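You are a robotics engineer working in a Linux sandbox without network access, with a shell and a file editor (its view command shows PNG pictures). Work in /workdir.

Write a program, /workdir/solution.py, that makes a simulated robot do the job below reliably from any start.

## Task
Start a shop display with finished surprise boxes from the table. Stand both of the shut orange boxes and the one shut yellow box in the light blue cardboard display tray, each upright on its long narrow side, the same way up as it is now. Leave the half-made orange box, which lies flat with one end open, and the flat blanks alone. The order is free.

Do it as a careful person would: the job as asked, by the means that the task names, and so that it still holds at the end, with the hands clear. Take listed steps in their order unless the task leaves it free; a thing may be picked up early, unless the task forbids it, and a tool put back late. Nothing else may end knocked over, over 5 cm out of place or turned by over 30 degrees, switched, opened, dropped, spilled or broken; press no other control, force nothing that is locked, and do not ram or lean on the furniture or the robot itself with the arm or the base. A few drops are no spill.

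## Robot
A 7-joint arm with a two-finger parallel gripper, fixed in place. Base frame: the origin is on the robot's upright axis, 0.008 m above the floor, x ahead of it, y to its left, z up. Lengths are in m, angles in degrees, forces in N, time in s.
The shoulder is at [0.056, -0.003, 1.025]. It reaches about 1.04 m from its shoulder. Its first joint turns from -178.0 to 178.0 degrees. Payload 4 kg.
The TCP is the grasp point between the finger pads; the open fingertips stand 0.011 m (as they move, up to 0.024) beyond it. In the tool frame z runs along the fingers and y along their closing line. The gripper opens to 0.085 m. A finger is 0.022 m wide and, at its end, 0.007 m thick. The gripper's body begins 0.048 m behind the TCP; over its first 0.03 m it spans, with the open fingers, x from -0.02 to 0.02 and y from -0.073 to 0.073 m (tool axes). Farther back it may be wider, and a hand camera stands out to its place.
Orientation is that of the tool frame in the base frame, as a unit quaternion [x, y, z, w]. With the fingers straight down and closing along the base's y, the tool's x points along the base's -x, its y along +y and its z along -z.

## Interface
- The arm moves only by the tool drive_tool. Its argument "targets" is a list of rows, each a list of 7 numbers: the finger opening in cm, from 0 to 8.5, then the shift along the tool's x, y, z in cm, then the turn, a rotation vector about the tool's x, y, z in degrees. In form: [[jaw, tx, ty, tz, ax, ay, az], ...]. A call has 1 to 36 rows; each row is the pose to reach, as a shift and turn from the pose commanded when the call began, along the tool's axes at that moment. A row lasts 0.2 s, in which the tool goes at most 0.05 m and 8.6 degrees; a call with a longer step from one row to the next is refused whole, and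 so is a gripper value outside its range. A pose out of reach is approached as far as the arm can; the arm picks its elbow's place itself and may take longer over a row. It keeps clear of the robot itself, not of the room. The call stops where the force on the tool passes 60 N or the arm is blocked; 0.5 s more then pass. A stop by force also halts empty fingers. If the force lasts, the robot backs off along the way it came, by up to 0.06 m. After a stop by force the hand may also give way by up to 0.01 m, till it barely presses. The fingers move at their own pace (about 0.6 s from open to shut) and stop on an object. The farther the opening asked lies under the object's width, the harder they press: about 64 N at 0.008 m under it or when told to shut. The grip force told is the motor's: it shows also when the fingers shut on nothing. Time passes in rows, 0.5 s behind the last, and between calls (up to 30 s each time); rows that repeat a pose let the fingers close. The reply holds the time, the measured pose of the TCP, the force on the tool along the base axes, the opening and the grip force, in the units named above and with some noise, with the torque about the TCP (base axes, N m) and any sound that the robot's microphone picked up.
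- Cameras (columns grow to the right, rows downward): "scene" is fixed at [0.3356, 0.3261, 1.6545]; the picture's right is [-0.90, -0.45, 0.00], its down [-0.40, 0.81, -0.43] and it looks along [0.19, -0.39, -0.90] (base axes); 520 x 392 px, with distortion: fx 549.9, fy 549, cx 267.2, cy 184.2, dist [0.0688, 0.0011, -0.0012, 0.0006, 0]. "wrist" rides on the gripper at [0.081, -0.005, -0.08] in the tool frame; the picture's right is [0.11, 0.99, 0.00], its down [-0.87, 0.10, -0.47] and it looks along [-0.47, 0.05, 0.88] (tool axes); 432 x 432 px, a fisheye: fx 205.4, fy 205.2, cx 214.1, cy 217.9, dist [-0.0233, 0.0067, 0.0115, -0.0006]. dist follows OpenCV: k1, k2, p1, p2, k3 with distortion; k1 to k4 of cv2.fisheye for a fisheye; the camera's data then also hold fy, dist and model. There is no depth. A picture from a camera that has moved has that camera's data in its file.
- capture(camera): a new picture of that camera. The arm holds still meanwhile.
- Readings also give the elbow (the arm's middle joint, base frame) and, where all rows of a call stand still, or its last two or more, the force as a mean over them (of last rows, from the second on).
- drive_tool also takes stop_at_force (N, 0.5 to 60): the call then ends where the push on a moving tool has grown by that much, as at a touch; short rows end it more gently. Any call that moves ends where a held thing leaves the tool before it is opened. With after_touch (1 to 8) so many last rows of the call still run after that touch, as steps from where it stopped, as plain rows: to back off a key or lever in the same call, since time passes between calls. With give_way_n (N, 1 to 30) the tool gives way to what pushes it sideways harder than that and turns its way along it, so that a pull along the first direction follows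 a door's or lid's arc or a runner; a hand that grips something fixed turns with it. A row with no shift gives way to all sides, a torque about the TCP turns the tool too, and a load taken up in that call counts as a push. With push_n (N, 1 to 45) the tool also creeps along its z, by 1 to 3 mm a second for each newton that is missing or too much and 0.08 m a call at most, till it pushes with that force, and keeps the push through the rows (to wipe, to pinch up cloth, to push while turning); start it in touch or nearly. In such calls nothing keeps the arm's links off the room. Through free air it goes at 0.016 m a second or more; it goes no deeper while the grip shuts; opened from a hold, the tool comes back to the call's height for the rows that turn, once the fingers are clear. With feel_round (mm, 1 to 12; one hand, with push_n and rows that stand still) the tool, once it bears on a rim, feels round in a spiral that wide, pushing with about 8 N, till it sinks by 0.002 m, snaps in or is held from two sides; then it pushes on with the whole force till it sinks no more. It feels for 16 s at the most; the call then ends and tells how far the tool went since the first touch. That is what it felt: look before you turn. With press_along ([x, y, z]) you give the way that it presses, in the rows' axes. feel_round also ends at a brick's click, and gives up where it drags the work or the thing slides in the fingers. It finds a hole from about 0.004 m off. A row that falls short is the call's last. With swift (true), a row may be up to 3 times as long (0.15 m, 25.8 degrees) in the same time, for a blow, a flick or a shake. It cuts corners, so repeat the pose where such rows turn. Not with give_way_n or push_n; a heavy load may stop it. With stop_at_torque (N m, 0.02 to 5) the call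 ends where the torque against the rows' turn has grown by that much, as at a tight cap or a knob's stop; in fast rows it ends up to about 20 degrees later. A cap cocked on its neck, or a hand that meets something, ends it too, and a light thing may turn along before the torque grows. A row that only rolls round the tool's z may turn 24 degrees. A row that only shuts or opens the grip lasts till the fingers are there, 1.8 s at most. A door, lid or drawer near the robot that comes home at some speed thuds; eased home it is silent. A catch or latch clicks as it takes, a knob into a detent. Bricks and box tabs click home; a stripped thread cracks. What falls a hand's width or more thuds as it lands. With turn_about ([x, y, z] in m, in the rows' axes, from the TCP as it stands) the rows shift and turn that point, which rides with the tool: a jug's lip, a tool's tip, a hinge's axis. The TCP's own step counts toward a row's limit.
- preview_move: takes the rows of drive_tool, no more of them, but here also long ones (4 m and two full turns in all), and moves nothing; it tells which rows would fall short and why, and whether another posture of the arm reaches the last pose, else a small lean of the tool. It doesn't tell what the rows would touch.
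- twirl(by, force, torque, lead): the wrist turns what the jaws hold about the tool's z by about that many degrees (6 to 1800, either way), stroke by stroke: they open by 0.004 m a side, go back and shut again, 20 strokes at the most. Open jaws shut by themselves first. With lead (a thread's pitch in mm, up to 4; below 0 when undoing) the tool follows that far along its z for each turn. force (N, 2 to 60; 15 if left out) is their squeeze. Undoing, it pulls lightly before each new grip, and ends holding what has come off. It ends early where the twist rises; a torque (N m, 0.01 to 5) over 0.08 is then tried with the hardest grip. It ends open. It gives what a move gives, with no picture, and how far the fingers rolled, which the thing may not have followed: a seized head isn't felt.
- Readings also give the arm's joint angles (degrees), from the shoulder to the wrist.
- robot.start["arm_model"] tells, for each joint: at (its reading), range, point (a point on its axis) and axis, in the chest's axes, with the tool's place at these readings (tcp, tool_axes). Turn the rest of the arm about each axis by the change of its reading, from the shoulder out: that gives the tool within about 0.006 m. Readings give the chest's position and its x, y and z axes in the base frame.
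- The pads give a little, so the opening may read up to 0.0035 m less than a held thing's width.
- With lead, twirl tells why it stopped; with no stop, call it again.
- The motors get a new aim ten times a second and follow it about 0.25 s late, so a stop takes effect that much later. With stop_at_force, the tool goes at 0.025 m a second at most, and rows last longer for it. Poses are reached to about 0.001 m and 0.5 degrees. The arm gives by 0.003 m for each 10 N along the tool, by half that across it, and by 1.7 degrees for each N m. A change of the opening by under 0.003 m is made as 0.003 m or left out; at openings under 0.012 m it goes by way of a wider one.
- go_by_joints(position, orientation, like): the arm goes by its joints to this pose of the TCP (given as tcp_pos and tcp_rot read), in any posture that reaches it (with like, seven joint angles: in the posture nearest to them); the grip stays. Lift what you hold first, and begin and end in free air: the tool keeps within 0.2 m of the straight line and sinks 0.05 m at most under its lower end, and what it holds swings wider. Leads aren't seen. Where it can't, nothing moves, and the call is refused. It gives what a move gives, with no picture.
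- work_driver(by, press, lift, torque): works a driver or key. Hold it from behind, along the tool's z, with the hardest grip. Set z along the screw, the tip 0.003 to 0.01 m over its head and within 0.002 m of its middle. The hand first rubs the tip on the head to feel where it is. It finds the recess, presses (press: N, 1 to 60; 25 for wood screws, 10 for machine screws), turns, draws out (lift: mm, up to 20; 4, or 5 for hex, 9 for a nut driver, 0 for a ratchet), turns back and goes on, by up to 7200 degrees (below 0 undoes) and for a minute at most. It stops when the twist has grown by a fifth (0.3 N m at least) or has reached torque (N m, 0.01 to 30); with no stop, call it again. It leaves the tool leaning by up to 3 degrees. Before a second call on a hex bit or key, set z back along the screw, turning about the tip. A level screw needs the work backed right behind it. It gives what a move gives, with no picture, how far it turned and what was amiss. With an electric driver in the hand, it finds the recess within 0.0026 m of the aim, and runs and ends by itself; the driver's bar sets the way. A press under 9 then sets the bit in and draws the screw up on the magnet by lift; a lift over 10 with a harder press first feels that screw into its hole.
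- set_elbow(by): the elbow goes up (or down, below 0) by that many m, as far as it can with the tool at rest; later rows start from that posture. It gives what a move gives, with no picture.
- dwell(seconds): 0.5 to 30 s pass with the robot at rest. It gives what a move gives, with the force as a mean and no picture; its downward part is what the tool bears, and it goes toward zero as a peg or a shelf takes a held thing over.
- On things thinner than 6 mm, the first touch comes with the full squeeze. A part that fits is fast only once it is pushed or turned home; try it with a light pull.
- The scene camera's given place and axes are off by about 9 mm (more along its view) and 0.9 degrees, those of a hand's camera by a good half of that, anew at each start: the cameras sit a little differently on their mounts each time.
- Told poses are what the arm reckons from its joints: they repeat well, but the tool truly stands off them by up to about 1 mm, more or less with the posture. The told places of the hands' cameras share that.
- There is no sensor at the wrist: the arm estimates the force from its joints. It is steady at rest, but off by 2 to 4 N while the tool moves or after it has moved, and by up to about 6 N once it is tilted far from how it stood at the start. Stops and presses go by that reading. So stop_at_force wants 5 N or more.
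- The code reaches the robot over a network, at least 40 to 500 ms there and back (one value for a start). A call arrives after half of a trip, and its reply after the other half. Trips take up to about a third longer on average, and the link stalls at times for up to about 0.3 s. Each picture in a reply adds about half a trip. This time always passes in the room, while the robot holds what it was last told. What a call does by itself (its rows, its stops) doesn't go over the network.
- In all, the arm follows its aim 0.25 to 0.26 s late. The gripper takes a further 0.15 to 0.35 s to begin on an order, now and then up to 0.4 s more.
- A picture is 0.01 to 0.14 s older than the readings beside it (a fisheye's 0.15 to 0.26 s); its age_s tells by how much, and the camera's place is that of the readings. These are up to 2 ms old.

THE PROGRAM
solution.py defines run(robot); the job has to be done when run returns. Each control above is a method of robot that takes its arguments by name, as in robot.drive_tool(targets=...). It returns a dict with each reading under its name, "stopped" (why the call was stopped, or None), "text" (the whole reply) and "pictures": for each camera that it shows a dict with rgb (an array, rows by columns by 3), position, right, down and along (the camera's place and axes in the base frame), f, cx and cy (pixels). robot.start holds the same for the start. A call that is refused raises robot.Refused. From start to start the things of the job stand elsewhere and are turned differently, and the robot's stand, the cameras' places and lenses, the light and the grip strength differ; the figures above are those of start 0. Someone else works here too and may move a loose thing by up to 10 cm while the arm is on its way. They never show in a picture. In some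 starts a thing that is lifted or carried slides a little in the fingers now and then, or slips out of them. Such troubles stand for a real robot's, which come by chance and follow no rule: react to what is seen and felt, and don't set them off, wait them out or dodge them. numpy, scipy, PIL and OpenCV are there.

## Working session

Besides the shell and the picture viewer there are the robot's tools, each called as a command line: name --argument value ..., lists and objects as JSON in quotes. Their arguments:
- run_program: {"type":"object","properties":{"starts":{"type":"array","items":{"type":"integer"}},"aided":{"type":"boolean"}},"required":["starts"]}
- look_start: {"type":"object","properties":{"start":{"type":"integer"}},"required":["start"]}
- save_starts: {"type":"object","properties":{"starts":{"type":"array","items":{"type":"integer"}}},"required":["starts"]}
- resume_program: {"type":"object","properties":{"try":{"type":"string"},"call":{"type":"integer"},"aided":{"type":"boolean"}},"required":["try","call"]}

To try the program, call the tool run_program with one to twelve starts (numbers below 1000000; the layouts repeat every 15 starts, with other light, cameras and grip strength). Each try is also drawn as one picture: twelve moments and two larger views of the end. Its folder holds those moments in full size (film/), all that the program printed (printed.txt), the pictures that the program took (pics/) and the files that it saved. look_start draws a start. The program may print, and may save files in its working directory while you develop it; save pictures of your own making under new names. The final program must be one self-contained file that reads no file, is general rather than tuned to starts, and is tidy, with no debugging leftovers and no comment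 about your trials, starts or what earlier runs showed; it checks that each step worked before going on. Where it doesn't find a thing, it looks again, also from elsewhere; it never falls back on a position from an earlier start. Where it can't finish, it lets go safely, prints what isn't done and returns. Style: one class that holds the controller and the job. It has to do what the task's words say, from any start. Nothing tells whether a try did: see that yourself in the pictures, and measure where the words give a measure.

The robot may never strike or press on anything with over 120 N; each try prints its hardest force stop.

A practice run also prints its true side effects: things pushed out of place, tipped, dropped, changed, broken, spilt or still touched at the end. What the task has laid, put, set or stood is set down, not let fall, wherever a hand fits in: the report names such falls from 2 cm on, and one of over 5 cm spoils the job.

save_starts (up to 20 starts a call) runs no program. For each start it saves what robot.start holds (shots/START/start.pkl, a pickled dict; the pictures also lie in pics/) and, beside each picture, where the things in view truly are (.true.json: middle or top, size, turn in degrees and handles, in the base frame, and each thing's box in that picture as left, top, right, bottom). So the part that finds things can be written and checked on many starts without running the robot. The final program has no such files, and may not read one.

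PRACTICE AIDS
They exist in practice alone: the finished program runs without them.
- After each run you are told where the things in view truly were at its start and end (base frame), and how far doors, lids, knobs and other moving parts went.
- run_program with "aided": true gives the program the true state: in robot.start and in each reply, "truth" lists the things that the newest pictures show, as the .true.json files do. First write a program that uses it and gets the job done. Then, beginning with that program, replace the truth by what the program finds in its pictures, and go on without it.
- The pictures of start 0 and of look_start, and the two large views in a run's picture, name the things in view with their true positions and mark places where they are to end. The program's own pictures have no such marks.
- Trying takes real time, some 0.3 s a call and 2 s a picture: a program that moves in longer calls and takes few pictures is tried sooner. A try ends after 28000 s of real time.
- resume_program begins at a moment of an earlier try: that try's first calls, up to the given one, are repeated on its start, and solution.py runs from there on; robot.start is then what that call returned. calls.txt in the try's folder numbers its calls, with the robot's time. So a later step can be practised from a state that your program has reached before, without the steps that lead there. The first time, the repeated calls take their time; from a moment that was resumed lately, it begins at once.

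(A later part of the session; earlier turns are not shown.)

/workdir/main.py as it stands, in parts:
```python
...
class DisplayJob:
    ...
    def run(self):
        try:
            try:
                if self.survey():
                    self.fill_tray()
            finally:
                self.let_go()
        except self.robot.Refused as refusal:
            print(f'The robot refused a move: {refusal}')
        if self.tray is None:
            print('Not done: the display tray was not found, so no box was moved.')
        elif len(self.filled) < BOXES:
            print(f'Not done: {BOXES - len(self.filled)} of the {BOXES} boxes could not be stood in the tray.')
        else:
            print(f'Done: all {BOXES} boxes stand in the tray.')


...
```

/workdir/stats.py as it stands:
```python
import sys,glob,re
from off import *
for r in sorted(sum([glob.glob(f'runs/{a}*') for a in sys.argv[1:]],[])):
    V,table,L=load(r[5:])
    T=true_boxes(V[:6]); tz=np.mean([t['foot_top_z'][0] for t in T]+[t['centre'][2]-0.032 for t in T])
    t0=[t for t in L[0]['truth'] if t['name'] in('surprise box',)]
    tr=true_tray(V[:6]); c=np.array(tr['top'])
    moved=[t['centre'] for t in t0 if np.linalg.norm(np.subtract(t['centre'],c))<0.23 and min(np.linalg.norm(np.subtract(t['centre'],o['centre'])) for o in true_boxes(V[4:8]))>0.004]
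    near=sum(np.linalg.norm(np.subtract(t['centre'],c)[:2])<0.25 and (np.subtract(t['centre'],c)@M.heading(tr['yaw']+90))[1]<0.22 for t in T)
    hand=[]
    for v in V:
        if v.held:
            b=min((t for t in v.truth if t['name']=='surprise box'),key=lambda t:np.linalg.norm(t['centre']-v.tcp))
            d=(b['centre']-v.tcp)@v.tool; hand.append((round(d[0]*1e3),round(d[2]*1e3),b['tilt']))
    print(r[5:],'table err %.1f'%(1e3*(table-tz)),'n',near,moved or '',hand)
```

run_program --starts '[58,49,57,51,2,7]' --aided true

```text
start 58: the program ran to its end; ended at 279 s after 175 calls; force stops 0; side effects: none; picture: runs/034_start58/film.png
truly, at the start (base frame, m): surprise box middle [0.638, 0.12, 0.774], turned -91.0 degrees; display tray top [0.747, -0.002, 0.743], turned -91.0 degrees; surprise box middle [0.66, 0.181, 0.774], turned -94.0 degrees; surprise box middle [0.605, -0.066, 0.774], turned 177.0 degrees; half-made box bottom flap tab middle [0.629, -0.231, 0.768], turned to 0.0 degrees (shut 0.0, open 90.0); half-made box bottom flap middle [0.636, -0.218, 0.767], turned to 90.0 degrees (shut 0.0, open 100.0); yellow surprise box lid middle [0.603, -0.111, 0.774], turned to 0.0 degrees (shut 0.0, open 100.0); half-made box barcode panel middle [0.632, -0.157, 0.755], turned to 90.0 degrees (shut 1.0, open 179.0); rightmost orange flat box blank bottom flap tab middle [0.653, -0.266, 0.746], turned to 0.0 degrees (shut 0.0, open 90.0); half-made box front panel middle [0.66, -0.171, 0.766], turned to 90.0 degrees (shut 1.0, open 179.0); rightmost orange flat box blank bottom flap middle [0.665, -0.258, 0.747], turned to 90.0 degrees (shut 0.0, open 100.0); rightmost orange flat box blank bottom right dust  middle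 [0.69, -0.289, 0.745], turned to 0.0 degrees (shut -30.0, open 110.0); rightmost orange flat box blank front panel middle [0.708, -0.227, 0.748], turned to 8.0 degrees (shut 1.0, open 179.0)
truly, at the end (base frame, m): surprise box middle [0.744, -0.04, 0.776], turned -91.0 degrees; surprise box middle [0.745, -0.002, 0.776], turned 89.0 degrees; surprise box middle [0.745, 0.036, 0.776], turned 89.0 degrees; surprise box middle [0.76, 0.243, 0.774], turned -81.0 degrees; surprise box middle [0.753, 0.273, 0.774], turned -80.0 degrees; surprise box middle [0.65, 0.237, 0.774], turned -92.0 degrees; surprise box middle [0.652, 0.265, 0.774], turned -88.0 degrees; surprise box middle [0.748, 0.301, 0.774], turned -82.0 degrees; yellow surprise box lid middle [0.7, 0.036, 0.776], turned to 0.0 degrees (shut 0.0, open 100.0); surprise box middle [0.65, 0.29, 0.774], turned -87.0 degrees; surprise box middle [0.747, 0.326, 0.774], turned -80.0 degrees; surprise box middle [0.65, 0.315, 0.774], turned -88.0 degrees; rightmost orange surprise box lid tab middle [0.706, 0.007, 0.776], turned to 90.0 degrees (shut 0.0, open 90.0); rightmost orange surprise box lid middle [0.7, -0.002, 0.776], turned to 0.0 degrees (shut 0.0, open 100.0); surprise box middle [0.748, 0.351, 0.774], turned -80.0 degrees; toy horse middle [0.857, 0.102, 0.746], turned -101.0 degrees
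truly, parts that move: half-made box bottom flap tab turns from 0 (shut) to 90 (open) degrees: 0 at the start, 0 to 0 on the way, 0 at the end; half-made box bottom flap turns from 0 (shut) to 100 (open) degrees: 90 at the start, 90 to 90 on the way, 90 at the end; yellow surprise box lid turns from 0 (shut) to 100 (open) degrees: 0 at the start, 0 to 0 on the way, 0 at the end; half-made box barcode panel turns from 1 (shut) to 179 (open) degrees: 90 at the start, 90 to 90 on the way, 90 at the end; rightmost orange flat box blank bottom flap tab turns from 0 (shut) to 90 (open) degrees: 0 at the start, 0 to 0 on the way, 0 at the end; half-made box front panel turns from 1 (shut) to 179 (open) degrees: 90 at the start, 90 to 90 on the way, 90 at the end; rightmost orange flat box blank bottom flap turns from 0 (shut) to 100 (open) degrees: 90 at the start, 90 to 90 on the way, 90 at the end; rightmost orange flat box blank bottom right dust  turns from -30 (shut) to 110 (open) degrees: 0 at the start, 0 to 0 on the way, 0 at the end
Done: all 3 boxes stand in the tray.

start 49: the program ran to its end; ended at 257 s after 173 calls; force stops 0; side effects: none; picture: runs/034_start49/film.png
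truly, at the start (base frame, m): surprise box middle [0.65, 0.196, 0.776], turned 121.0 degrees; display tray top [0.746, 0.08, 0.745], turned -85.0 degrees; surprise box middle [0.642, 0.253, 0.776], turned -88.0 degrees; surprise box middle [0.605, 0.064, 0.776], turned -178.0 degrees; half-made box barcode panel middle [0.647, -0.085, 0.757], turned to 90.0 degrees (shut 1.0, open 179.0); half-made box front panel middle [0.676, -0.096, 0.767], turned to 90.0 degrees (shut 1.0, open 179.0); leftmost orange surprise box lid middle [0.611, 0.173, 0.776], turned to -0.0 degrees (shut 0.0, open 100.0); half-made box bottom flap middle [0.656, -0.146, 0.769], turned to 90.0 degrees (shut 0.0, open 100.0); half-made box bottom flap tab middle [0.651, -0.159, 0.769], turned to 0.0 degrees (shut 0.0, open 90.0); half-made box top lid tab middle [0.69, -0.06, 0.765], turned to 90.0 degrees (shut 0.0, open 90.0); half-made box top lid middle [0.692, -0.055, 0.756], turned to -0.0 degrees (shut 0.0, open 100.0); half-made box side panel middle [0.705, -0.108, 0.759], turned to 90.0 degrees (shut 3.0, open 90.0); rightmost orange flat box blank bottom flap tab middle [0.678, -0.192, 0.748], turned to 0.0 degrees (shut 0.0, open 90.0); rightmost orange flat box blank bottom flap middle [0.689, -0.183, 0.748], turned to 90.0 degrees (shut 0.0, open 100.0); leftmost orange flat box blank front panel middle [0.735, -0.08, 0.746], turned to 3.0 degrees (shut 1.0, open 179.0); display tray middle [0.746, 0.08, 0.796], turned -85.0 degrees
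truly, at the end (base frame, m): surprise box middle [0.746, 0.043, 0.777], turned 94.0 degrees; surprise box middle [0.743, 0.08, 0.777], turned -85.0 degrees; surprise box middle [0.74, 0.118, 0.777], turned 94.0 degrees; surprise box middle [0.735, 0.325, 0.776], turned -75.0 degrees; surprise box middle [0.725, 0.355, 0.776], turned -74.0 degrees; surprise box middle [0.626, 0.308, 0.776], turned -86.0 degrees; surprise box middle [0.626, 0.336, 0.776], turned -82.0 degrees; surprise box middle [0.717, 0.382, 0.776], turned -76.0 degrees; surprise box middle [0.621, 0.361, 0.776], turned -81.0 degrees; surprise box middle [0.714, 0.407, 0.776], turned -74.0 degrees; surprise box middle [0.618, 0.386, 0.776], turned -82.0 degrees; surprise box middle [0.712, 0.432, 0.776], turned -74.0 degrees; surprise box middle [0.618, 0.41, 0.776], turned -82.0 degrees; surprise box middle [0.71, 0.456, 0.776], turned -76.0 degrees; surprise box middle [0.618, 0.437, 0.776], turned -82.0 degrees; yellow surprise box lid tab middle [0.7, 0.123, 0.777], turned to 90.0 degrees (shut 0.0, open 90.0)
truly, parts that move: half-made box barcode panel turns from 1 (shut) to 179 (open) degrees: 90 at the start, 90 to 90 on the way, 90 at the end; half-made box front panel turns from 1 (shut) to 179 (open) degrees: 90 at the start, 90 to 90 on the way, 90 at the end; leftmost orange surprise box lid turns from 0 (shut) to 100 (open) degrees: -0 at the start, -0 to -0 on the way, 0 at the end; half-made box bottom flap turns from 0 (shut) to 100 (open) degrees: 90 at the start, 90 to 90 on the way, 90 at the end; half-made box bottom flap tab turns from 0 (shut) to 90 (open) degrees: 0 at the start, 0 to 0 on the way, 0 at the end; half-made box top lid tab turns from 0 (shut) to 90 (open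) degrees: 90 at the start, 90 to 90 on the way, 90 at the end; half-made box top lid turns from 0 (shut) to 100 (open) degrees: -0 at the start, -0 to -0 on the way, -0 at the end; half-made box side panel turns from 3 (shut) to 90 (open) degrees: 90 at the start, 90 to 90 on the way, 90 at the end
Done: all 3 boxes stand in the tray.

start 57: the program ran to its end; ended at 238 s after 177 calls; force stops 0; side effects: none; picture: runs/034_start57/film.png
truly, at the start (base frame, m): surprise box middle [0.678, 0.105, 0.773], turned -75.0 degrees; display tray top [0.733, -0.022, 0.742], turned -90.0 degrees; surprise box middle [0.699, 0.181, 0.773], turned -91.0 degrees; surprise box middle [0.615, -0.039, 0.773], turned -32.0 degrees; surprise box middle [0.632, 0.293, 0.773], turned -87.0 degrees; surprise box middle [0.634, 0.317, 0.773], turned -87.0 degrees; surprise box middle [0.632, 0.268, 0.773], turned -86.0 degrees; surprise box middle [0.636, 0.344, 0.773], turned -87.0 degrees; surprise box middle [0.636, 0.37, 0.773], turned -88.0 degrees; surprise box middle [0.632, 0.395, 0.773], turned -88.0 degrees; surprise box middle [0.635, 0.243, 0.773], turned -87.0 degrees; surprise box middle [0.632, 0.42, 0.773], turned -89.0 degrees; surprise box middle [0.633, 0.215, 0.773], turned -91.0 degrees; surprise box middle [0.635, 0.444, 0.773], turned -90.0 degrees; inner long carton flap middle [0.28, 0.247, 0.626], turned to 99.0 degrees (shut 0.0, open 110.0); surprise box middle [0.635, 0.469, 0.773], turned -90.0 degrees
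truly, at the end (base frame, m): surprise box middle [0.732, -0.066, 0.775], turned -89.0 degrees; display tray top [0.733, -0.022, 0.742], turned -90.0 degrees; surprise box middle [0.734, -0.022, 0.775], turned 91.0 degrees; surprise box middle [0.732, 0.019, 0.775], turned -89.0 degrees; surprise box middle [0.743, 0.223, 0.773], turned -80.0 degrees; surprise box middle [0.736, 0.253, 0.773], turned -79.0 degrees; surprise box middle [0.73, 0.281, 0.773], turned -81.0 degrees; surprise box middle [0.729, 0.306, 0.773], turned -79.0 degrees; third-from-left green surprise box lid middle [0.677, 0.296, 0.773], turned to 0.0 degrees (shut 0.0, open 100.0); surprise box middle [0.633, 0.215, 0.773], turned -91.0 degrees; surprise box middle [0.635, 0.243, 0.773], turned -87.0 degrees; surprise box middle [0.632, 0.268, 0.773], turned -86.0 degrees; surprise box middle [0.729, 0.331, 0.773], turned -79.0 degrees; second-from-left green surprise box lid middle [0.679, 0.32, 0.773], turned to 0.0 degrees (shut 0.0, open 100.0); surprise box middle [0.632, 0.293, 0.773], turned -87.0 degrees; surprise box middle [0.729, 0.355, 0.773], turned -81.0 degrees
truly, parts that move: inner long carton flap turns from 0 (shut) to 110 (open) degrees: 99 at the start, 99 to 99 on the way, 99 at the end; yellow surprise box lid turns from 0 (shut) to 100 (open) degrees: 0 at the start, 0 to 0 on the way, 0 at the end; half-made box barcode panel turns from 1 (shut) to 179 (open) degrees: 90 at the start, 90 to 90 on the way, 90 at the end; half-made box top lid tab turns from 0 (shut) to 90 (open) degrees: 90 at the start, 90 to 90 on the way, 90 at the end; half-made box front panel turns from 1 (shut) to 179 (open) degrees: 90 at the start, 90 to 90 on the way, 90 at the end; half-made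 box top lid turns from 0 (shut) to 100 (open) degrees: -0 at the start, -0 to -0 on the way, -0 at the end; leftmost orange surprise box lid turns from 0 (shut) to 100 (open) degrees: -0 at the start, -0 to -0 on the way, 0 at the end; half-made box bottom flap turns from 0 (shut) to 100 (open) degrees: 90 at the start, 90 to 90 on the way, 90 at the end
Done: all 3 boxes stand in the tray.

start 51: the program ran to its end; ended at 212 s after 157 calls; force stops 0; side effects: none; picture: runs/034_start51/film.png
truly, at the start (base frame, m): surprise box middle [0.534, 0.167, 0.779], turned -84.0 degrees; display tray top [0.656, 0.058, 0.748], turned -84.0 degrees; surprise box middle [0.575, 0.208, 0.779], turned -78.0 degrees; surprise box middle [0.52, 0.014, 0.779], turned 6.0 degrees; surprise box middle [0.532, 0.284, 0.779], turned -85.0 degrees; surprise box middle [0.531, 0.312, 0.779], turned -81.0 degrees; surprise box middle [0.526, 0.337, 0.779], turned -80.0 degrees; surprise box middle [0.523, 0.362, 0.779], turned -81.0 degrees; toy car middle [0.509, 0.266, 0.752], turned 4.0 degrees; surprise box middle [0.523, 0.386, 0.779], turned -81.0 degrees; surprise box middle [0.522, 0.413, 0.779], turned -81.0 degrees; surprise box middle [0.52, 0.439, 0.779], turned -82.0 degrees; yellow surprise box lid middle [0.515, 0.059, 0.779], turned to 0.0 degrees (shut 0.0, open 100.0); surprise box middle [0.513, 0.463, 0.779], turned -82.0 degrees; surprise box middle [0.511, 0.488, 0.779], turned -83.0 degrees; surprise box middle [0.631, 0.332, 0.779], turned -73.0 degrees
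truly, at the end (base frame, m): surprise box middle [0.654, 0.059, 0.781], turned -83.0 degrees; display tray top [0.656, 0.058, 0.748], turned -84.0 degrees; surprise box middle [0.659, 0.021, 0.781], turned -84.0 degrees; surprise box middle [0.65, 0.096, 0.781], turned -85.0 degrees; surprise box middle [0.532, 0.284, 0.779], turned -85.0 degrees; surprise box middle [0.641, 0.303, 0.779], turned -74.0 degrees; surprise box middle [0.531, 0.312, 0.779], turned -81.0 degrees; surprise box middle [0.631, 0.332, 0.779], turned -73.0 degrees; toy car middle [0.653, 0.264, 0.752], turned 65.0 degrees; toy car middle [0.509, 0.266, 0.752], turned 4.0 degrees; surprise box middle [0.526, 0.337, 0.779], turned -80.0 degrees; surprise box middle [0.622, 0.359, 0.779], turned -75.0 degrees; surprise box middle [0.523, 0.362, 0.779], turned -81.0 degrees; toy dinosaur middle [0.728, 0.236, 0.752], turned -110.0 degrees; surprise box middle [0.618, 0.384, 0.779], turned -73.0 degrees; display tray middle [0.656, 0.058, 0.8], turned -84.0 degrees
truly, parts that move: yellow surprise box lid turns from 0 (shut) to 100 (open) degrees: 0 at the start, 0 to 0 on the way, 0 at the end; half-made box barcode panel turns from 1 (shut) to 179 (open) degrees: 90 at the start, 90 to 90 on the way, 90 at the end; half-made box top lid tab turns from 0 (shut) to 90 (open) degrees: 90 at the start, 90 to 90 on the way, 90 at the end; half-made box front panel turns from 1 (shut) to 179 (open) degrees: 90 at the start, 90 to 90 on the way, 90 at the end; half-made box top lid turns from 0 (shut) to 100 (open) degrees: -0 at the start, -0 to -0 on the way, -0 at the end; half-made box bottom flap turns from 0 (shut) to 100 (open) degrees: 90 at the start, 90 to 90 on the way, 90 at the end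; half-made box bottom flap tab turns from 0 (shut) to 90 (open) degrees: 0 at the start, 0 to 0 on the way, 0 at the end; leftmost orange flat box blank front panel turns from 1 (shut) to 179 (open) degrees: 3 at the start, 3 to 3 on the way, 3 at the end
Done: all 3 boxes stand in the tray.

start 2: the program ran to its end; ended at 281 s after 176 calls; force stops 0; side effects: none; picture: runs/034_start2/film.png
truly, at the start (base frame, m): surprise box middle [0.673, 0.119, 0.78], turned -61.0 degrees; display tray top [0.722, -0.003, 0.749], turned -94.0 degrees; surprise box middle [0.644, 0.184, 0.78], turned -97.0 degrees; surprise box middle [0.58, -0.024, 0.78], turned -4.0 degrees
truly, at the end (base frame, m): surprise box middle [0.718, -0.041, 0.782], turned -94.0 degrees; display tray top [0.722, -0.003, 0.749], turned -94.0 degrees; surprise box middle [0.72, -0.002, 0.782], turned 86.0 degrees; surprise box middle [0.723, 0.034, 0.782], turned -94.0 degrees; surprise box middle [0.747, 0.241, 0.78], turned -84.0 degrees; surprise box middle [0.742, 0.271, 0.78], turned -83.0 degrees; surprise box middle [0.637, 0.24, 0.78], turned -95.0 degrees; surprise box middle [0.641, 0.268, 0.78], turned -91.0 degrees; surprise box middle [0.738, 0.3, 0.78], turned -85.0 degrees; toy car middle [0.802, 0.214, 0.753], turned 30.0 degrees; surprise box middle [0.64, 0.293, 0.78], turned -90.0 degrees; surprise box middle [0.739, 0.325, 0.78], turned -83.0 degrees; toy dinosaur middle [0.804, 0.11, 0.753], turned -106.0 degrees; surprise box middle [0.641, 0.318, 0.78], turned -91.0 degrees; rightmost orange surprise box lid tab middle [0.681, 0.009, 0.782], turned to 90.0 degrees (shut 0.0, open 90.0); surprise box middle [0.74, 0.349, 0.78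], turned -83.0 degrees
truly, parts that move: half-made box barcode panel turns from 1 (shut) to 179 (open) degrees: 90 at the start, 90 to 90 on the way, 90 at the end; half-made box top lid tab turns from 0 (shut) to 90 (open) degrees: 90 at the start, 90 to 90 on the way, 90 at the end; half-made box front panel turns from 1 (shut) to 179 (open) degrees: 90 at the start, 90 to 90 on the way, 90 at the end; half-made box bottom flap turns from 0 (shut) to 100 (open) degrees: 90 at the start, 90 to 90 on the way, 90 at the end; half-made box bottom flap tab turns from 0 (shut) to 90 (open) degrees: 0 at the start, 0 to 0 on the way, 0 at the end; yellow surprise box lid turns from 0 (shut) to 100 (open) degrees: 0 at the start, 0 to 0 on the way, 0 at the end; half-made box top lid turns from 0 (shut) to 100 (open) degrees: -0 at the start, -0 to -0 on the way, -0 at the end; leftmost orange flat box blank barcode panel turns from 1 (shut) to 179 (open) degrees: 3 at the start, 3 to 3 on the way, 3 at the end
Done: all 3 boxes stand in the tray.

start 7: the program ran to its end; ended at 279 s after 178 calls; force stops 0; side effects: none; picture: runs/034_start7/film.png
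truly, at the start (base frame, m): surprise box middle [0.574, 0.143, 0.784], turned 70.0 degrees; display tray top [0.664, 0.022, 0.753], turned -88.0 degrees; surprise box middle [0.567, 0.199, 0.784], turned -91.0 degrees; surprise box middle [0.525, -0.014, 0.784], turned 2.0 degrees; yellow surprise box lid middle [0.523, 0.031, 0.784], turned to 0.0 degrees (shut 0.0, open 100.0); half-made box barcode panel middle [0.558, -0.139, 0.764], turned to 90.0 degrees (shut 1.0, open 179.0); half-made box top lid tab middle [0.602, -0.116, 0.773], turned to 90.0 degrees (shut 0.0, open 90.0); half-made box front panel middle [0.587, -0.152, 0.775], turned to 90.0 degrees (shut 1.0, open 179.0); half-made box top lid middle [0.605, -0.111, 0.764], turned to -0.0 degrees (shut 0.0, open 100.0); half-made box bottom flap middle [0.565, -0.2, 0.776], turned to 90.0 degrees (shut 0.0, open 100.0); half-made box bottom flap tab middle [0.559, -0.213, 0.777], turned to 0.0 degrees (shut 0.0, open 90.0); leftmost orange surprise box lid middle [0.532, 0.158, 0.784], turned to -0.0 degrees (shut 0.0, open 100.0); display tray middle [0.664, 0.022, 0.804], turned -88.0 degrees; leftmost orange flat box blank front panel middle [0.646, -0.138, 0.754], turned to 3.0 degrees (shut 1.0, open 179.0); rightmost orange flat box blank top left dust flap middle [0.663, -0.156, 0.756], turned to -0.0 degrees (shut -30.0, open 110.0); rightmost orange flat box blank bottom flap middle [0.596, -0.238, 0.756], turned to 90.0 degrees (shut 0.0, open 100.0)
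truly, at the end (base frame, m): surprise box middle [0.666, -0.014, 0.785], turned -88.0 degrees; display tray top [0.666, 0.022, 0.753], turned -88.0 degrees; surprise box middle [0.664, 0.022, 0.785], turned 93.0 degrees; surprise box middle [0.663, 0.059, 0.785], turned 92.0 degrees; rightmost orange surprise box lid middle [0.619, 0.019, 0.785], turned to 0.0 degrees (shut 0.0, open 100.0); yellow surprise box lid middle [0.617, 0.056, 0.785], turned to 0.0 degrees (shut 0.0, open 100.0); half-made box top lid tab middle [0.602, -0.116, 0.773], turned to 90.0 degrees (shut 0.0, open 90.0); half-made box top lid middle [0.605, -0.111, 0.764], turned to -0.0 degrees (shut 0.0, open 100.0); display tray middle [0.666, 0.022, 0.804], turned -88.0 degrees; half-made box front panel middle [0.587, -0.152, 0.775], turned to 90.0 degrees (shut 1.0, open 179.0); half-made box barcode panel middle [0.558, -0.139, 0.764], turned to 90.0 degrees (shut 1.0, open 179.0); leftmost orange flat box blank front panel middle [0.646, -0.138, 0.754], turned to 3.0 degrees (shut 1.0, open 179.0); leftmost orange flat box blank top left dust flap middle [0.688, -0.102, 0.753], turned to -0.0 degrees (shut -30.0, open 110.0); rightmost orange flat box blank top left dust flap middle [0.663, -0.156, 0.756], turned to -0.0 degrees (shut -30.0, open 110.0); half-made box bottom flap middle [0.565, -0.2, 0.776], turned to 90.0 degrees (shut 0.0, open 100.0); leftmost orange flat box blank top lid middle [0.702, -0.14, 0.752], turned to 90.0 degrees (shut 0.0, open 100.0)
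truly, parts that move: yellow surprise box lid turns from 0 (shut) to 100 (open) degrees: 0 at the start, 0 to 0 on the way, 0 at the end; half-made box barcode panel turns from 1 (shut) to 179 (open) degrees: 90 at the start, 90 to 90 on the way, 90 at the end; half-made box top lid tab turns from 0 (shut) to 90 (open) degrees: 90 at the start, 90 to 90 on the way, 90 at the end; half-made box front panel turns from 1 (shut) to 179 (open) degrees: 90 at the start, 90 to 90 on the way, 90 at the end; half-made box top lid turns from 0 (shut) to 100 (open) degrees: -0 at the start, -0 to -0 on the way, -0 at the end; half-made box bottom flap turns from 0 (shut) to 100 (open) degrees: 90 at the start, 90 to 90 on the way, 90 at the end; half-made box bottom flap tab turns from 0 (shut) to 90 (open) degrees: 0 at the start, 0 to 0 on the way, 0 at the end; leftmost orange surprise box lid turns from 0 (shut) to 100 (open) degrees: -0 at the start, -0 to -0 on the way, 0 at the end
Done: all 3 boxes stand in the tray.
```

```bash
cd /workdir && python3 stats.py 034; for r in runs/034_*; do echo $r; grep -c 'fall short' $r/trace.txt; grep '## pick' $r/trace.txt | cut -c1-120; grep '## survey' $r/trace.txt | cut -c1-80;  grep -v PREVIEW $r/trace.txt | grep "\['" | cut -c1-60,150-300; done
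```

```text
034_start2 table err 1.2 n 3  [(1, 23, 0), (0, 25, 0), (0, 24, 0)]
034_start49 table err 0.0 n 3  [(1, 24, 0), (1, 23, 0), (1, 22, 1)]
034_start51 table err 1.0 n 3  [(1, 24, 1), (13, 23, 0), (1, 23, 0)]
034_start57 table err 0.9 n 3  [(0, 24, 0), (2, 23, 0), (0, 24, 1)]
034_start58 table err 1.2 n 3  [(1, 24, 0), (1, 23, 0), (0, 24, 0)]
034_start7 table err -0.6 n 3  [(0, 24, 0), (-1, 25, 1), (-2, 25, 0)]
runs/034_start2
0
## pick (True, [0.0002, 0.0, 0.0093], [-0.0, -0.0, -0.0], [-0.0, 0.0, 0.0], 0.034, (0,))
## pick (True, [-0.0002, 0.0, 0.0089], [-0.0, -0.0, -0.0], [-0.0, 0.0, 0.0], 0.034, (0,))
## pick (True, [-0.0002, -0.0, 0.0087], [0.0, -0.0, -0.0], [-0.0, -0.0, 0.0], 0.034, (0,))
## survey (True, 0.7492, ([0.7197, -0.003, 0.7492], -3.8, 0.1357), [([0.6449, 0.
runs/034_start49
8
## pick (True, [-0.0007, -0.0, 0.0086], [-0.0, -0.0, -0.0], [-0.0, 0.0, 0.0], 0.034, (0,))
## pick (True, [-0.0, -0.0, 0.0092], [0.0, -0.0, -0.0], [-0.0, -0.0, 0.0], 0.034, (0,))
## pick (True, [0.0004, -0.0, 0.0094], [-0.0, -0.0, -0.0], [-0.0, 0.0, 0.0], 0.034, (0,))
## survey (True, 0.744, ([0.7435, 0.08, 0.744], 4.6, 0.1349), [([0.642, 0.2532, 
runs/034_start51
0
## pick (True, [0.0, 0.0, 0.0091], [0.0, -0.0, -0.0], [-0.0, -0.0, 0.0], 0.034, (0,))
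## pick (True, [-0.0123, 0.0, 0.0094], [0.0118, 0.0024, 0.0], [-0.0, 0.0, 0.0], 0.034, (0,))
## pick (True, [0.0001, -0.0, 0.009], [-0.0, -0.0, -0.0], [-0.0, 0.0, 0.0], 0.034, (0,))
## survey (True, 0.748, ([0.6548, 0.0586, 0.748], 5.7, 0.1352), [([0.5761, 0.208
runs/034_start57
3
## pick (True, [-0.0, -0.0, 0.0091], [-0.0, -0.0, -0.0], [-0.0, 0.0, 0.0], 0.034, (0,))
## pick (True, [-0.0002, -0.0, 0.009], [-0.0, -0.0, -0.0], [-0.0, 0.0, 0.0], 0.034, (0,))
## pick (True, [-0.0003, -0.0, 0.0086], [-0.0, 0.0, 0.0], [-0.0, -0.0027, -0.0], 0.026, (0,))
## survey (True, 0.7419, ([0.7316, -0.0221, 0.7419], 0.1, 0.1527), [([0.6157, -0
runs/034_start58
6
## pick (True, [0.0002, 0.0, 0.0092], [-0.0, 0.0, 0.0], [0.0, 0.0, 0.0], 0.034, (0,))
## pick (True, [-0.0001, -0.0, 0.0099], [-0.0, -0.0, -0.0], [-0.0, 0.0, 0.0], 0.034, (0,))
## pick (True, [0.0005, 0.0, 0.0094], [0.0, -0.0, -0.0], [-0.0, -0.0, 0.0], 0.034, (0,))
## survey (True, 0.7432, ([0.7442, -0.0019, 0.7432], -1.1, 0.1397), [([0.6383, 0
runs/034_start7
0
## pick (True, [-0.0001, -0.0, 0.0084], [0.0, -0.0, -0.0], [-0.0, -0.0, 0.0], 0.034, (0,))
## pick (True, [0.0001, -0.0, 0.0087], [-0.0, 0.0, 0.0], [0.0, 0.0, 0.0], 0.034, (0,))
## pick (True, [0.0005, -0.0, 0.0086], [0.0, -0.0, -0.0], [-0.0, -0.0, 0.0], 0.034, (0,))
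## survey (True, 0.7514, ([0.6611, 0.0225, 0.7514], 2.3, 0.1339), [([0.567, 0.19
```

```bash
cd /workdir && grep -v PREVIEW runs/034_start7/trace.txt | grep -E 'carry|set_down|let_go|place|##' | cut -c1-150 | sed -n 1,60p
```

```text
## survey (True, 0.7514, ([0.6611, 0.0225, 0.7514], 2.3, 0.1339), [([0.567, 0.199, 0.8168], -0.8, [1.0, 1.0, 1.0, 1.0]), ([0.5724, 0.1438, 0.8163], 16
## pick (True, [-0.0001, -0.0, 0.0084], [0.0, -0.0, -0.0], [-0.0, -0.0, 0.0], 0.034, (0,))
51 carry/rise/move 80.8 [0.5727, 0.143, 0.9286] [160.3, -0.2] [-0.5, 0.1, 1.1] 0.02 4.0 q [11, -7, -38] dev [0.8, 0.2, 1.0] [0.2, -0.0, -0.2] 
53 carry/travel/move 86.1 [0.6368, -0.0147, 0.9279] [2.4, 0.1] [0.5, -0.6, 1.4] 0.02 3.2 q [14, 33, -160] dev [0.7, 0.1, 0.3] [0.3, 0.1, -0.1] 
54 transfer/place/look 87.5 [0.6368, -0.0148, 0.9278] [2.5, 0.1] [0.4, -0.3, 1.5] 0.02 3.4 q [14, 33, -160] dev [0.7, -0.0, 0.2] [0.3, 0.1, -0.0] 
56 place/set_down/move 89.4 [0.6631, -0.0143, 0.901] [2.1, -0.1] [-0.7, -0.3, 2.2] 0.02 3.6 q [13, 32, -161] dev [0.6, 0.1, 0.6] [0.1, -0.0, -0.2] 
57 set_down/sink/move 93.5 [0.663, -0.0141, 0.8157] [2.5, -0.1] [0.2, -2.1, 3.1] 0.02 3.4 q [12, 29, -160] dev [0.5, 0.4, -0.2] [-0.1, -0.2, -0.0] 
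58 set_down/sink/move 96.2 [0.664, -0.0142, 0.8088] [2.1, -0.1] [-1.0, -2.8, 5.6] 0.02 3.3 q [12, 29, -159] dev [1.4, 0.5, 2.1] [0.2, -0.3, -0.2] 
59 place/set_down/set_jaws 97.8 [0.6629, -0.0145, 0.8068] [2.1, -0.1] [0.9, -2.2, 1.7] 0.0237 0.1 q [12, 29, -159] dev [0.3, 0.2, 0.1] [0.2, -0.3, -0.
60 let_go/rise/move 100.7 [0.6632, -0.0143, 0.8485] [2.1, -0.1] [-0.1, -1.3, 0.5] 0.0237 0.1 q [13, 30, -160] dev [0.4, 0.3, 0.2] [-0.0, -0.3, -0.2] 
61 let_go/rise/move 102.2 [0.6634, -0.0153, 0.9115] [2.1, -0.0] [-0.2, -1.3, 1.7] 0.0237 0.1 q [12, 31, -162] dev [0.3, -0.7, 0.3] [0.3, -0.1, -0.2] 
## scan (None, 0.7514, ([0.6615, 0.0233, 0.7514], 2.1, 0.1339), [([0.5242, -0.0123, 0.8156], 92.3, [0.97, 1.0, 1.0, 1.0]), ([0.567, 0.1997, 0.8162], -
## pick (True, [0.0001, -0.0, 0.0087], [-0.0, 0.0, 0.0], [0.0, 0.0, 0.0], 0.034, (0,))
103 carry/rise/move 163.5 [0.566, 0.1988, 0.9282] [179.3, 0.5] [-0.2, -0.7, 0.2] 0.02 3.4 q [16, -10, -27] dev [0.2, 0.1, 0.9] [-0.1, -0.2, -0.0] 
105 carry/travel/move 167.0 [0.6022, 0.1072, 0.9276] [-85.7, 0.5] [-1.0, -1.3, 1.2] 0.02 3.4 q [-7, -34, 67] dev [0.5, 0.2, 0.7] [0.2, -0.2, -0.1] 
106 carry/travel/move 170.2 [0.6355, 0.0218, 0.9275] [2.2, -0.1] [-1.0, 0.3, 0.7] 0.02 3.3 q [-21, -54, 155] dev [0.8, -0.4, 0.2] [0.1, -0.3, -0.1] 
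107 transfer/place/look 171.5 [0.6355, 0.0221, 0.9277] [2.1, -0.1] [-1.0, 0.3, 0.8] 0.02 3.5 q [-21, -54, 154] dev [0.8, -0.1, 0.4] [0.1, -0.3, -0.2] 
109 place/set_down/move 173.5 [0.6611, 0.0228, 0.8997] [3.0, 0.0] [-0.6, -0.5, 2.1] 0.02 3.4 q [-19, -52, 157] dev [0.8, 0.1, 0.0] [-0.0, -0.3, -0.4] 
110 set_down/sink/move 177.6 [0.6609, 0.0225, 0.8166] [3.4, 0.1] [1.2, -1.6, 2.2] 0.02 3.7 q [-19, -49, 154] dev [0.8, -0.0, 0.4] [-0.2, -0.2, -0.1] 
111 set_down/sink/move 180.5 [0.662, 0.0223, 0.8095] [3.0, -0.0] [0.2, -2.1, 7.3] 0.02 3.8 q [-19, -49, 154] dev [1.5, -0.3, 3.7] [0.2, -0.2, -0.2] 
112 place/set_down/set_jaws 182.5 [0.6619, 0.0222, 0.8095] [2.9, -0.0] [0.6, -1.5, 2.2] 0.0237 0.1 q [-19, -49, 154] dev [1.4, -0.4, 3.7] [0.2, -0.2, 
113 let_go/rise/move 185.2 [0.6609, 0.0232, 0.8453] [2.9, -0.1] [-0.7, -1.5, 1.2] 0.0237 0.0 q [-19, -50, 155] dev [0.3, 0.4, 0.5] [0.1, -0.3, -0.3] 
114 let_go/rise/move 186.8 [0.6614, 0.0232, 0.9117] [3.0, -0.1] [-0.4, -2.0, 0.9] 0.0237 0.0 q [-18, -51, 158] dev [0.5, 0.3, 0.8] [-0.0, -0.3, -0.2] 
## scan (None, 0.7514, ([0.6632, 0.0219, 0.7514], 1.9, 0.1339), [([0.5247, -0.0131, 0.8165], 92.4, [0.92, 1.0, 1.0, 1.0]), ([0.6621, 0.0231, 0.8179], 
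## pick (True, [0.0005, -0.0, 0.0086], [0.0, -0.0, -0.0], [-0.0, -0.0, 0.0], 0.034, (0,))
156 carry/rise/move 246.7 [0.5249, -0.0123, 0.9279] [-87.5, -0.2] [-1.5, -2.5, 2.5] 0.02 3.4 q [-25, -36, 76] dev [0.7, 0.4, 0.9] [-0.1, -0.1, -0.0] 
158 carry/travel/move 250.1 [0.6346, 0.0571, 0.9269] [2.1, 0.3] [-0.6, -1.6, 0.6] 0.02 3.6 q [-17, -53, 152] dev [0.4, 0.1, -0.1] [0.1, 0.3, 0.2] 
159 transfer/place/look 251.4 [0.6345, 0.0566, 0.9279] [1.9, 0.2] [-0.8, -1.6, 0.8] 0.02 3.1 q [-17, -53, 152] dev [0.3, -0.4, 0.9] [0.2, 0.2, 0.0] 
161 place/set_down/move 253.4 [0.6616, 0.0598, 0.9] [1.9, -0.2] [-0.8, -1.9, 1.3] 0.02 3.8 q [-15, -51, 153] dev [1.3, -0.0, 0.5] [0.1, -0.1, -0.2] 
162 set_down/sink/move 257.7 [0.6599, 0.0597, 0.8161] [2.4, -0.2] [0.8, -0.5, 2.8] 0.02 3.2 q [-15, -49, 150] dev [0.8, 0.3, 0.2] [0.0, -0.3, -0.0] 
163 set_down/sink/move 260.4 [0.6612, 0.059, 0.8093] [2.3, 0.3] [-0.7, -1.0, 6.1] 0.02 3.5 q [-15, -49, 150] dev [1.6, -0.2, 3.1] [0.4, 0.0, 0.0] 
164 place/set_down/set_jaws 261.9 [0.6607, 0.0592, 0.807] [2.3, 0.3] [-0.2, -0.5, 2.2] 0.0237 0.1 q [-15, -49, 150] dev [1.1, -0.0, 0.8] [0.4, 0.0, 0.
165 let_go/rise/move 264.9 [0.661, 0.0598, 0.8487] [2.4, 0.2] [-0.2, -0.7, 0.5] 0.0237 0.1 q [-15, -50, 151] dev [1.4, 0.3, 1.1] [0.1, -0.1, 0.1] 
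166 let_go/rise/move 266.6 [0.6605, 0.0601, 0.9112] [2.4, 0.1] [0.6, -1.2, 0.2] 0.0237 0.1 q [-14, -51, 154] dev [0.9, 0.5, 0.9] [-0.1, -0.2, 0.1] 
## scan (None, 0.7514, ([0.6642, 0.0217, 0.7514], 1.9, 0.1339), [([0.6617, 0.0233, 0.8188], 3.0, [1.0, 1.0, 1.0, 0.97]), ([0.6602, 0.0598, 0.818], 2.4
```

```bash
cd /workdir && grep -h 'fall short' runs/034_*/trace.txt | cut -c1-200 | awk '{print $2}' | sort | uniq -c; awk 'length>120' main.py | wc -l; python3 -m pyflakes main.py 2>&1 | head; grep -n "FINGER_WIDTH\|SLIDE\|TOUCH\|CARD\b" main.py | wc -l
```

```text
     15 scan/look_down_on/reachable
      2 survey/look_down_on/reachable
0
python3.13: No module named pyflakes
11
```

```bash
cd /workdir && python3 - <<'E'
s=open('main.py').read()
s=s.replace('''        except self.robot.Refused as refusal:
            print(f'The robot refused a move: {refusal}')
''','''        except (self.robot.Refused, ValueError, cv2.error) as error:
            print(f'Stopped early: {error}')
''')
open('main.py','w').write(s)
import ast,re
t=ast.parse(s)
names=[n.name for n in ast.walk(t) if isinstance(n,ast.FunctionDef)]+[x.id for n in t.body if isinstance(n,ast.Assign) for x in ast.walk(n.targets[0]) if isinstance(x,ast.Name)]
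print('unused',[n for n in set(names) if len(re.findall(r'\b'+n+r'\b',s))<2])
print([w for w in ('truth','open(','pickle','imwrite') if w in s])
E
cp main.py solution.py && python3 -c "import solution" && md5sum solution.py
```

```text
unused ['__init__']
[]
23581f5c85c2ec4dbc83ac79a6de3a7d  solution.py
```

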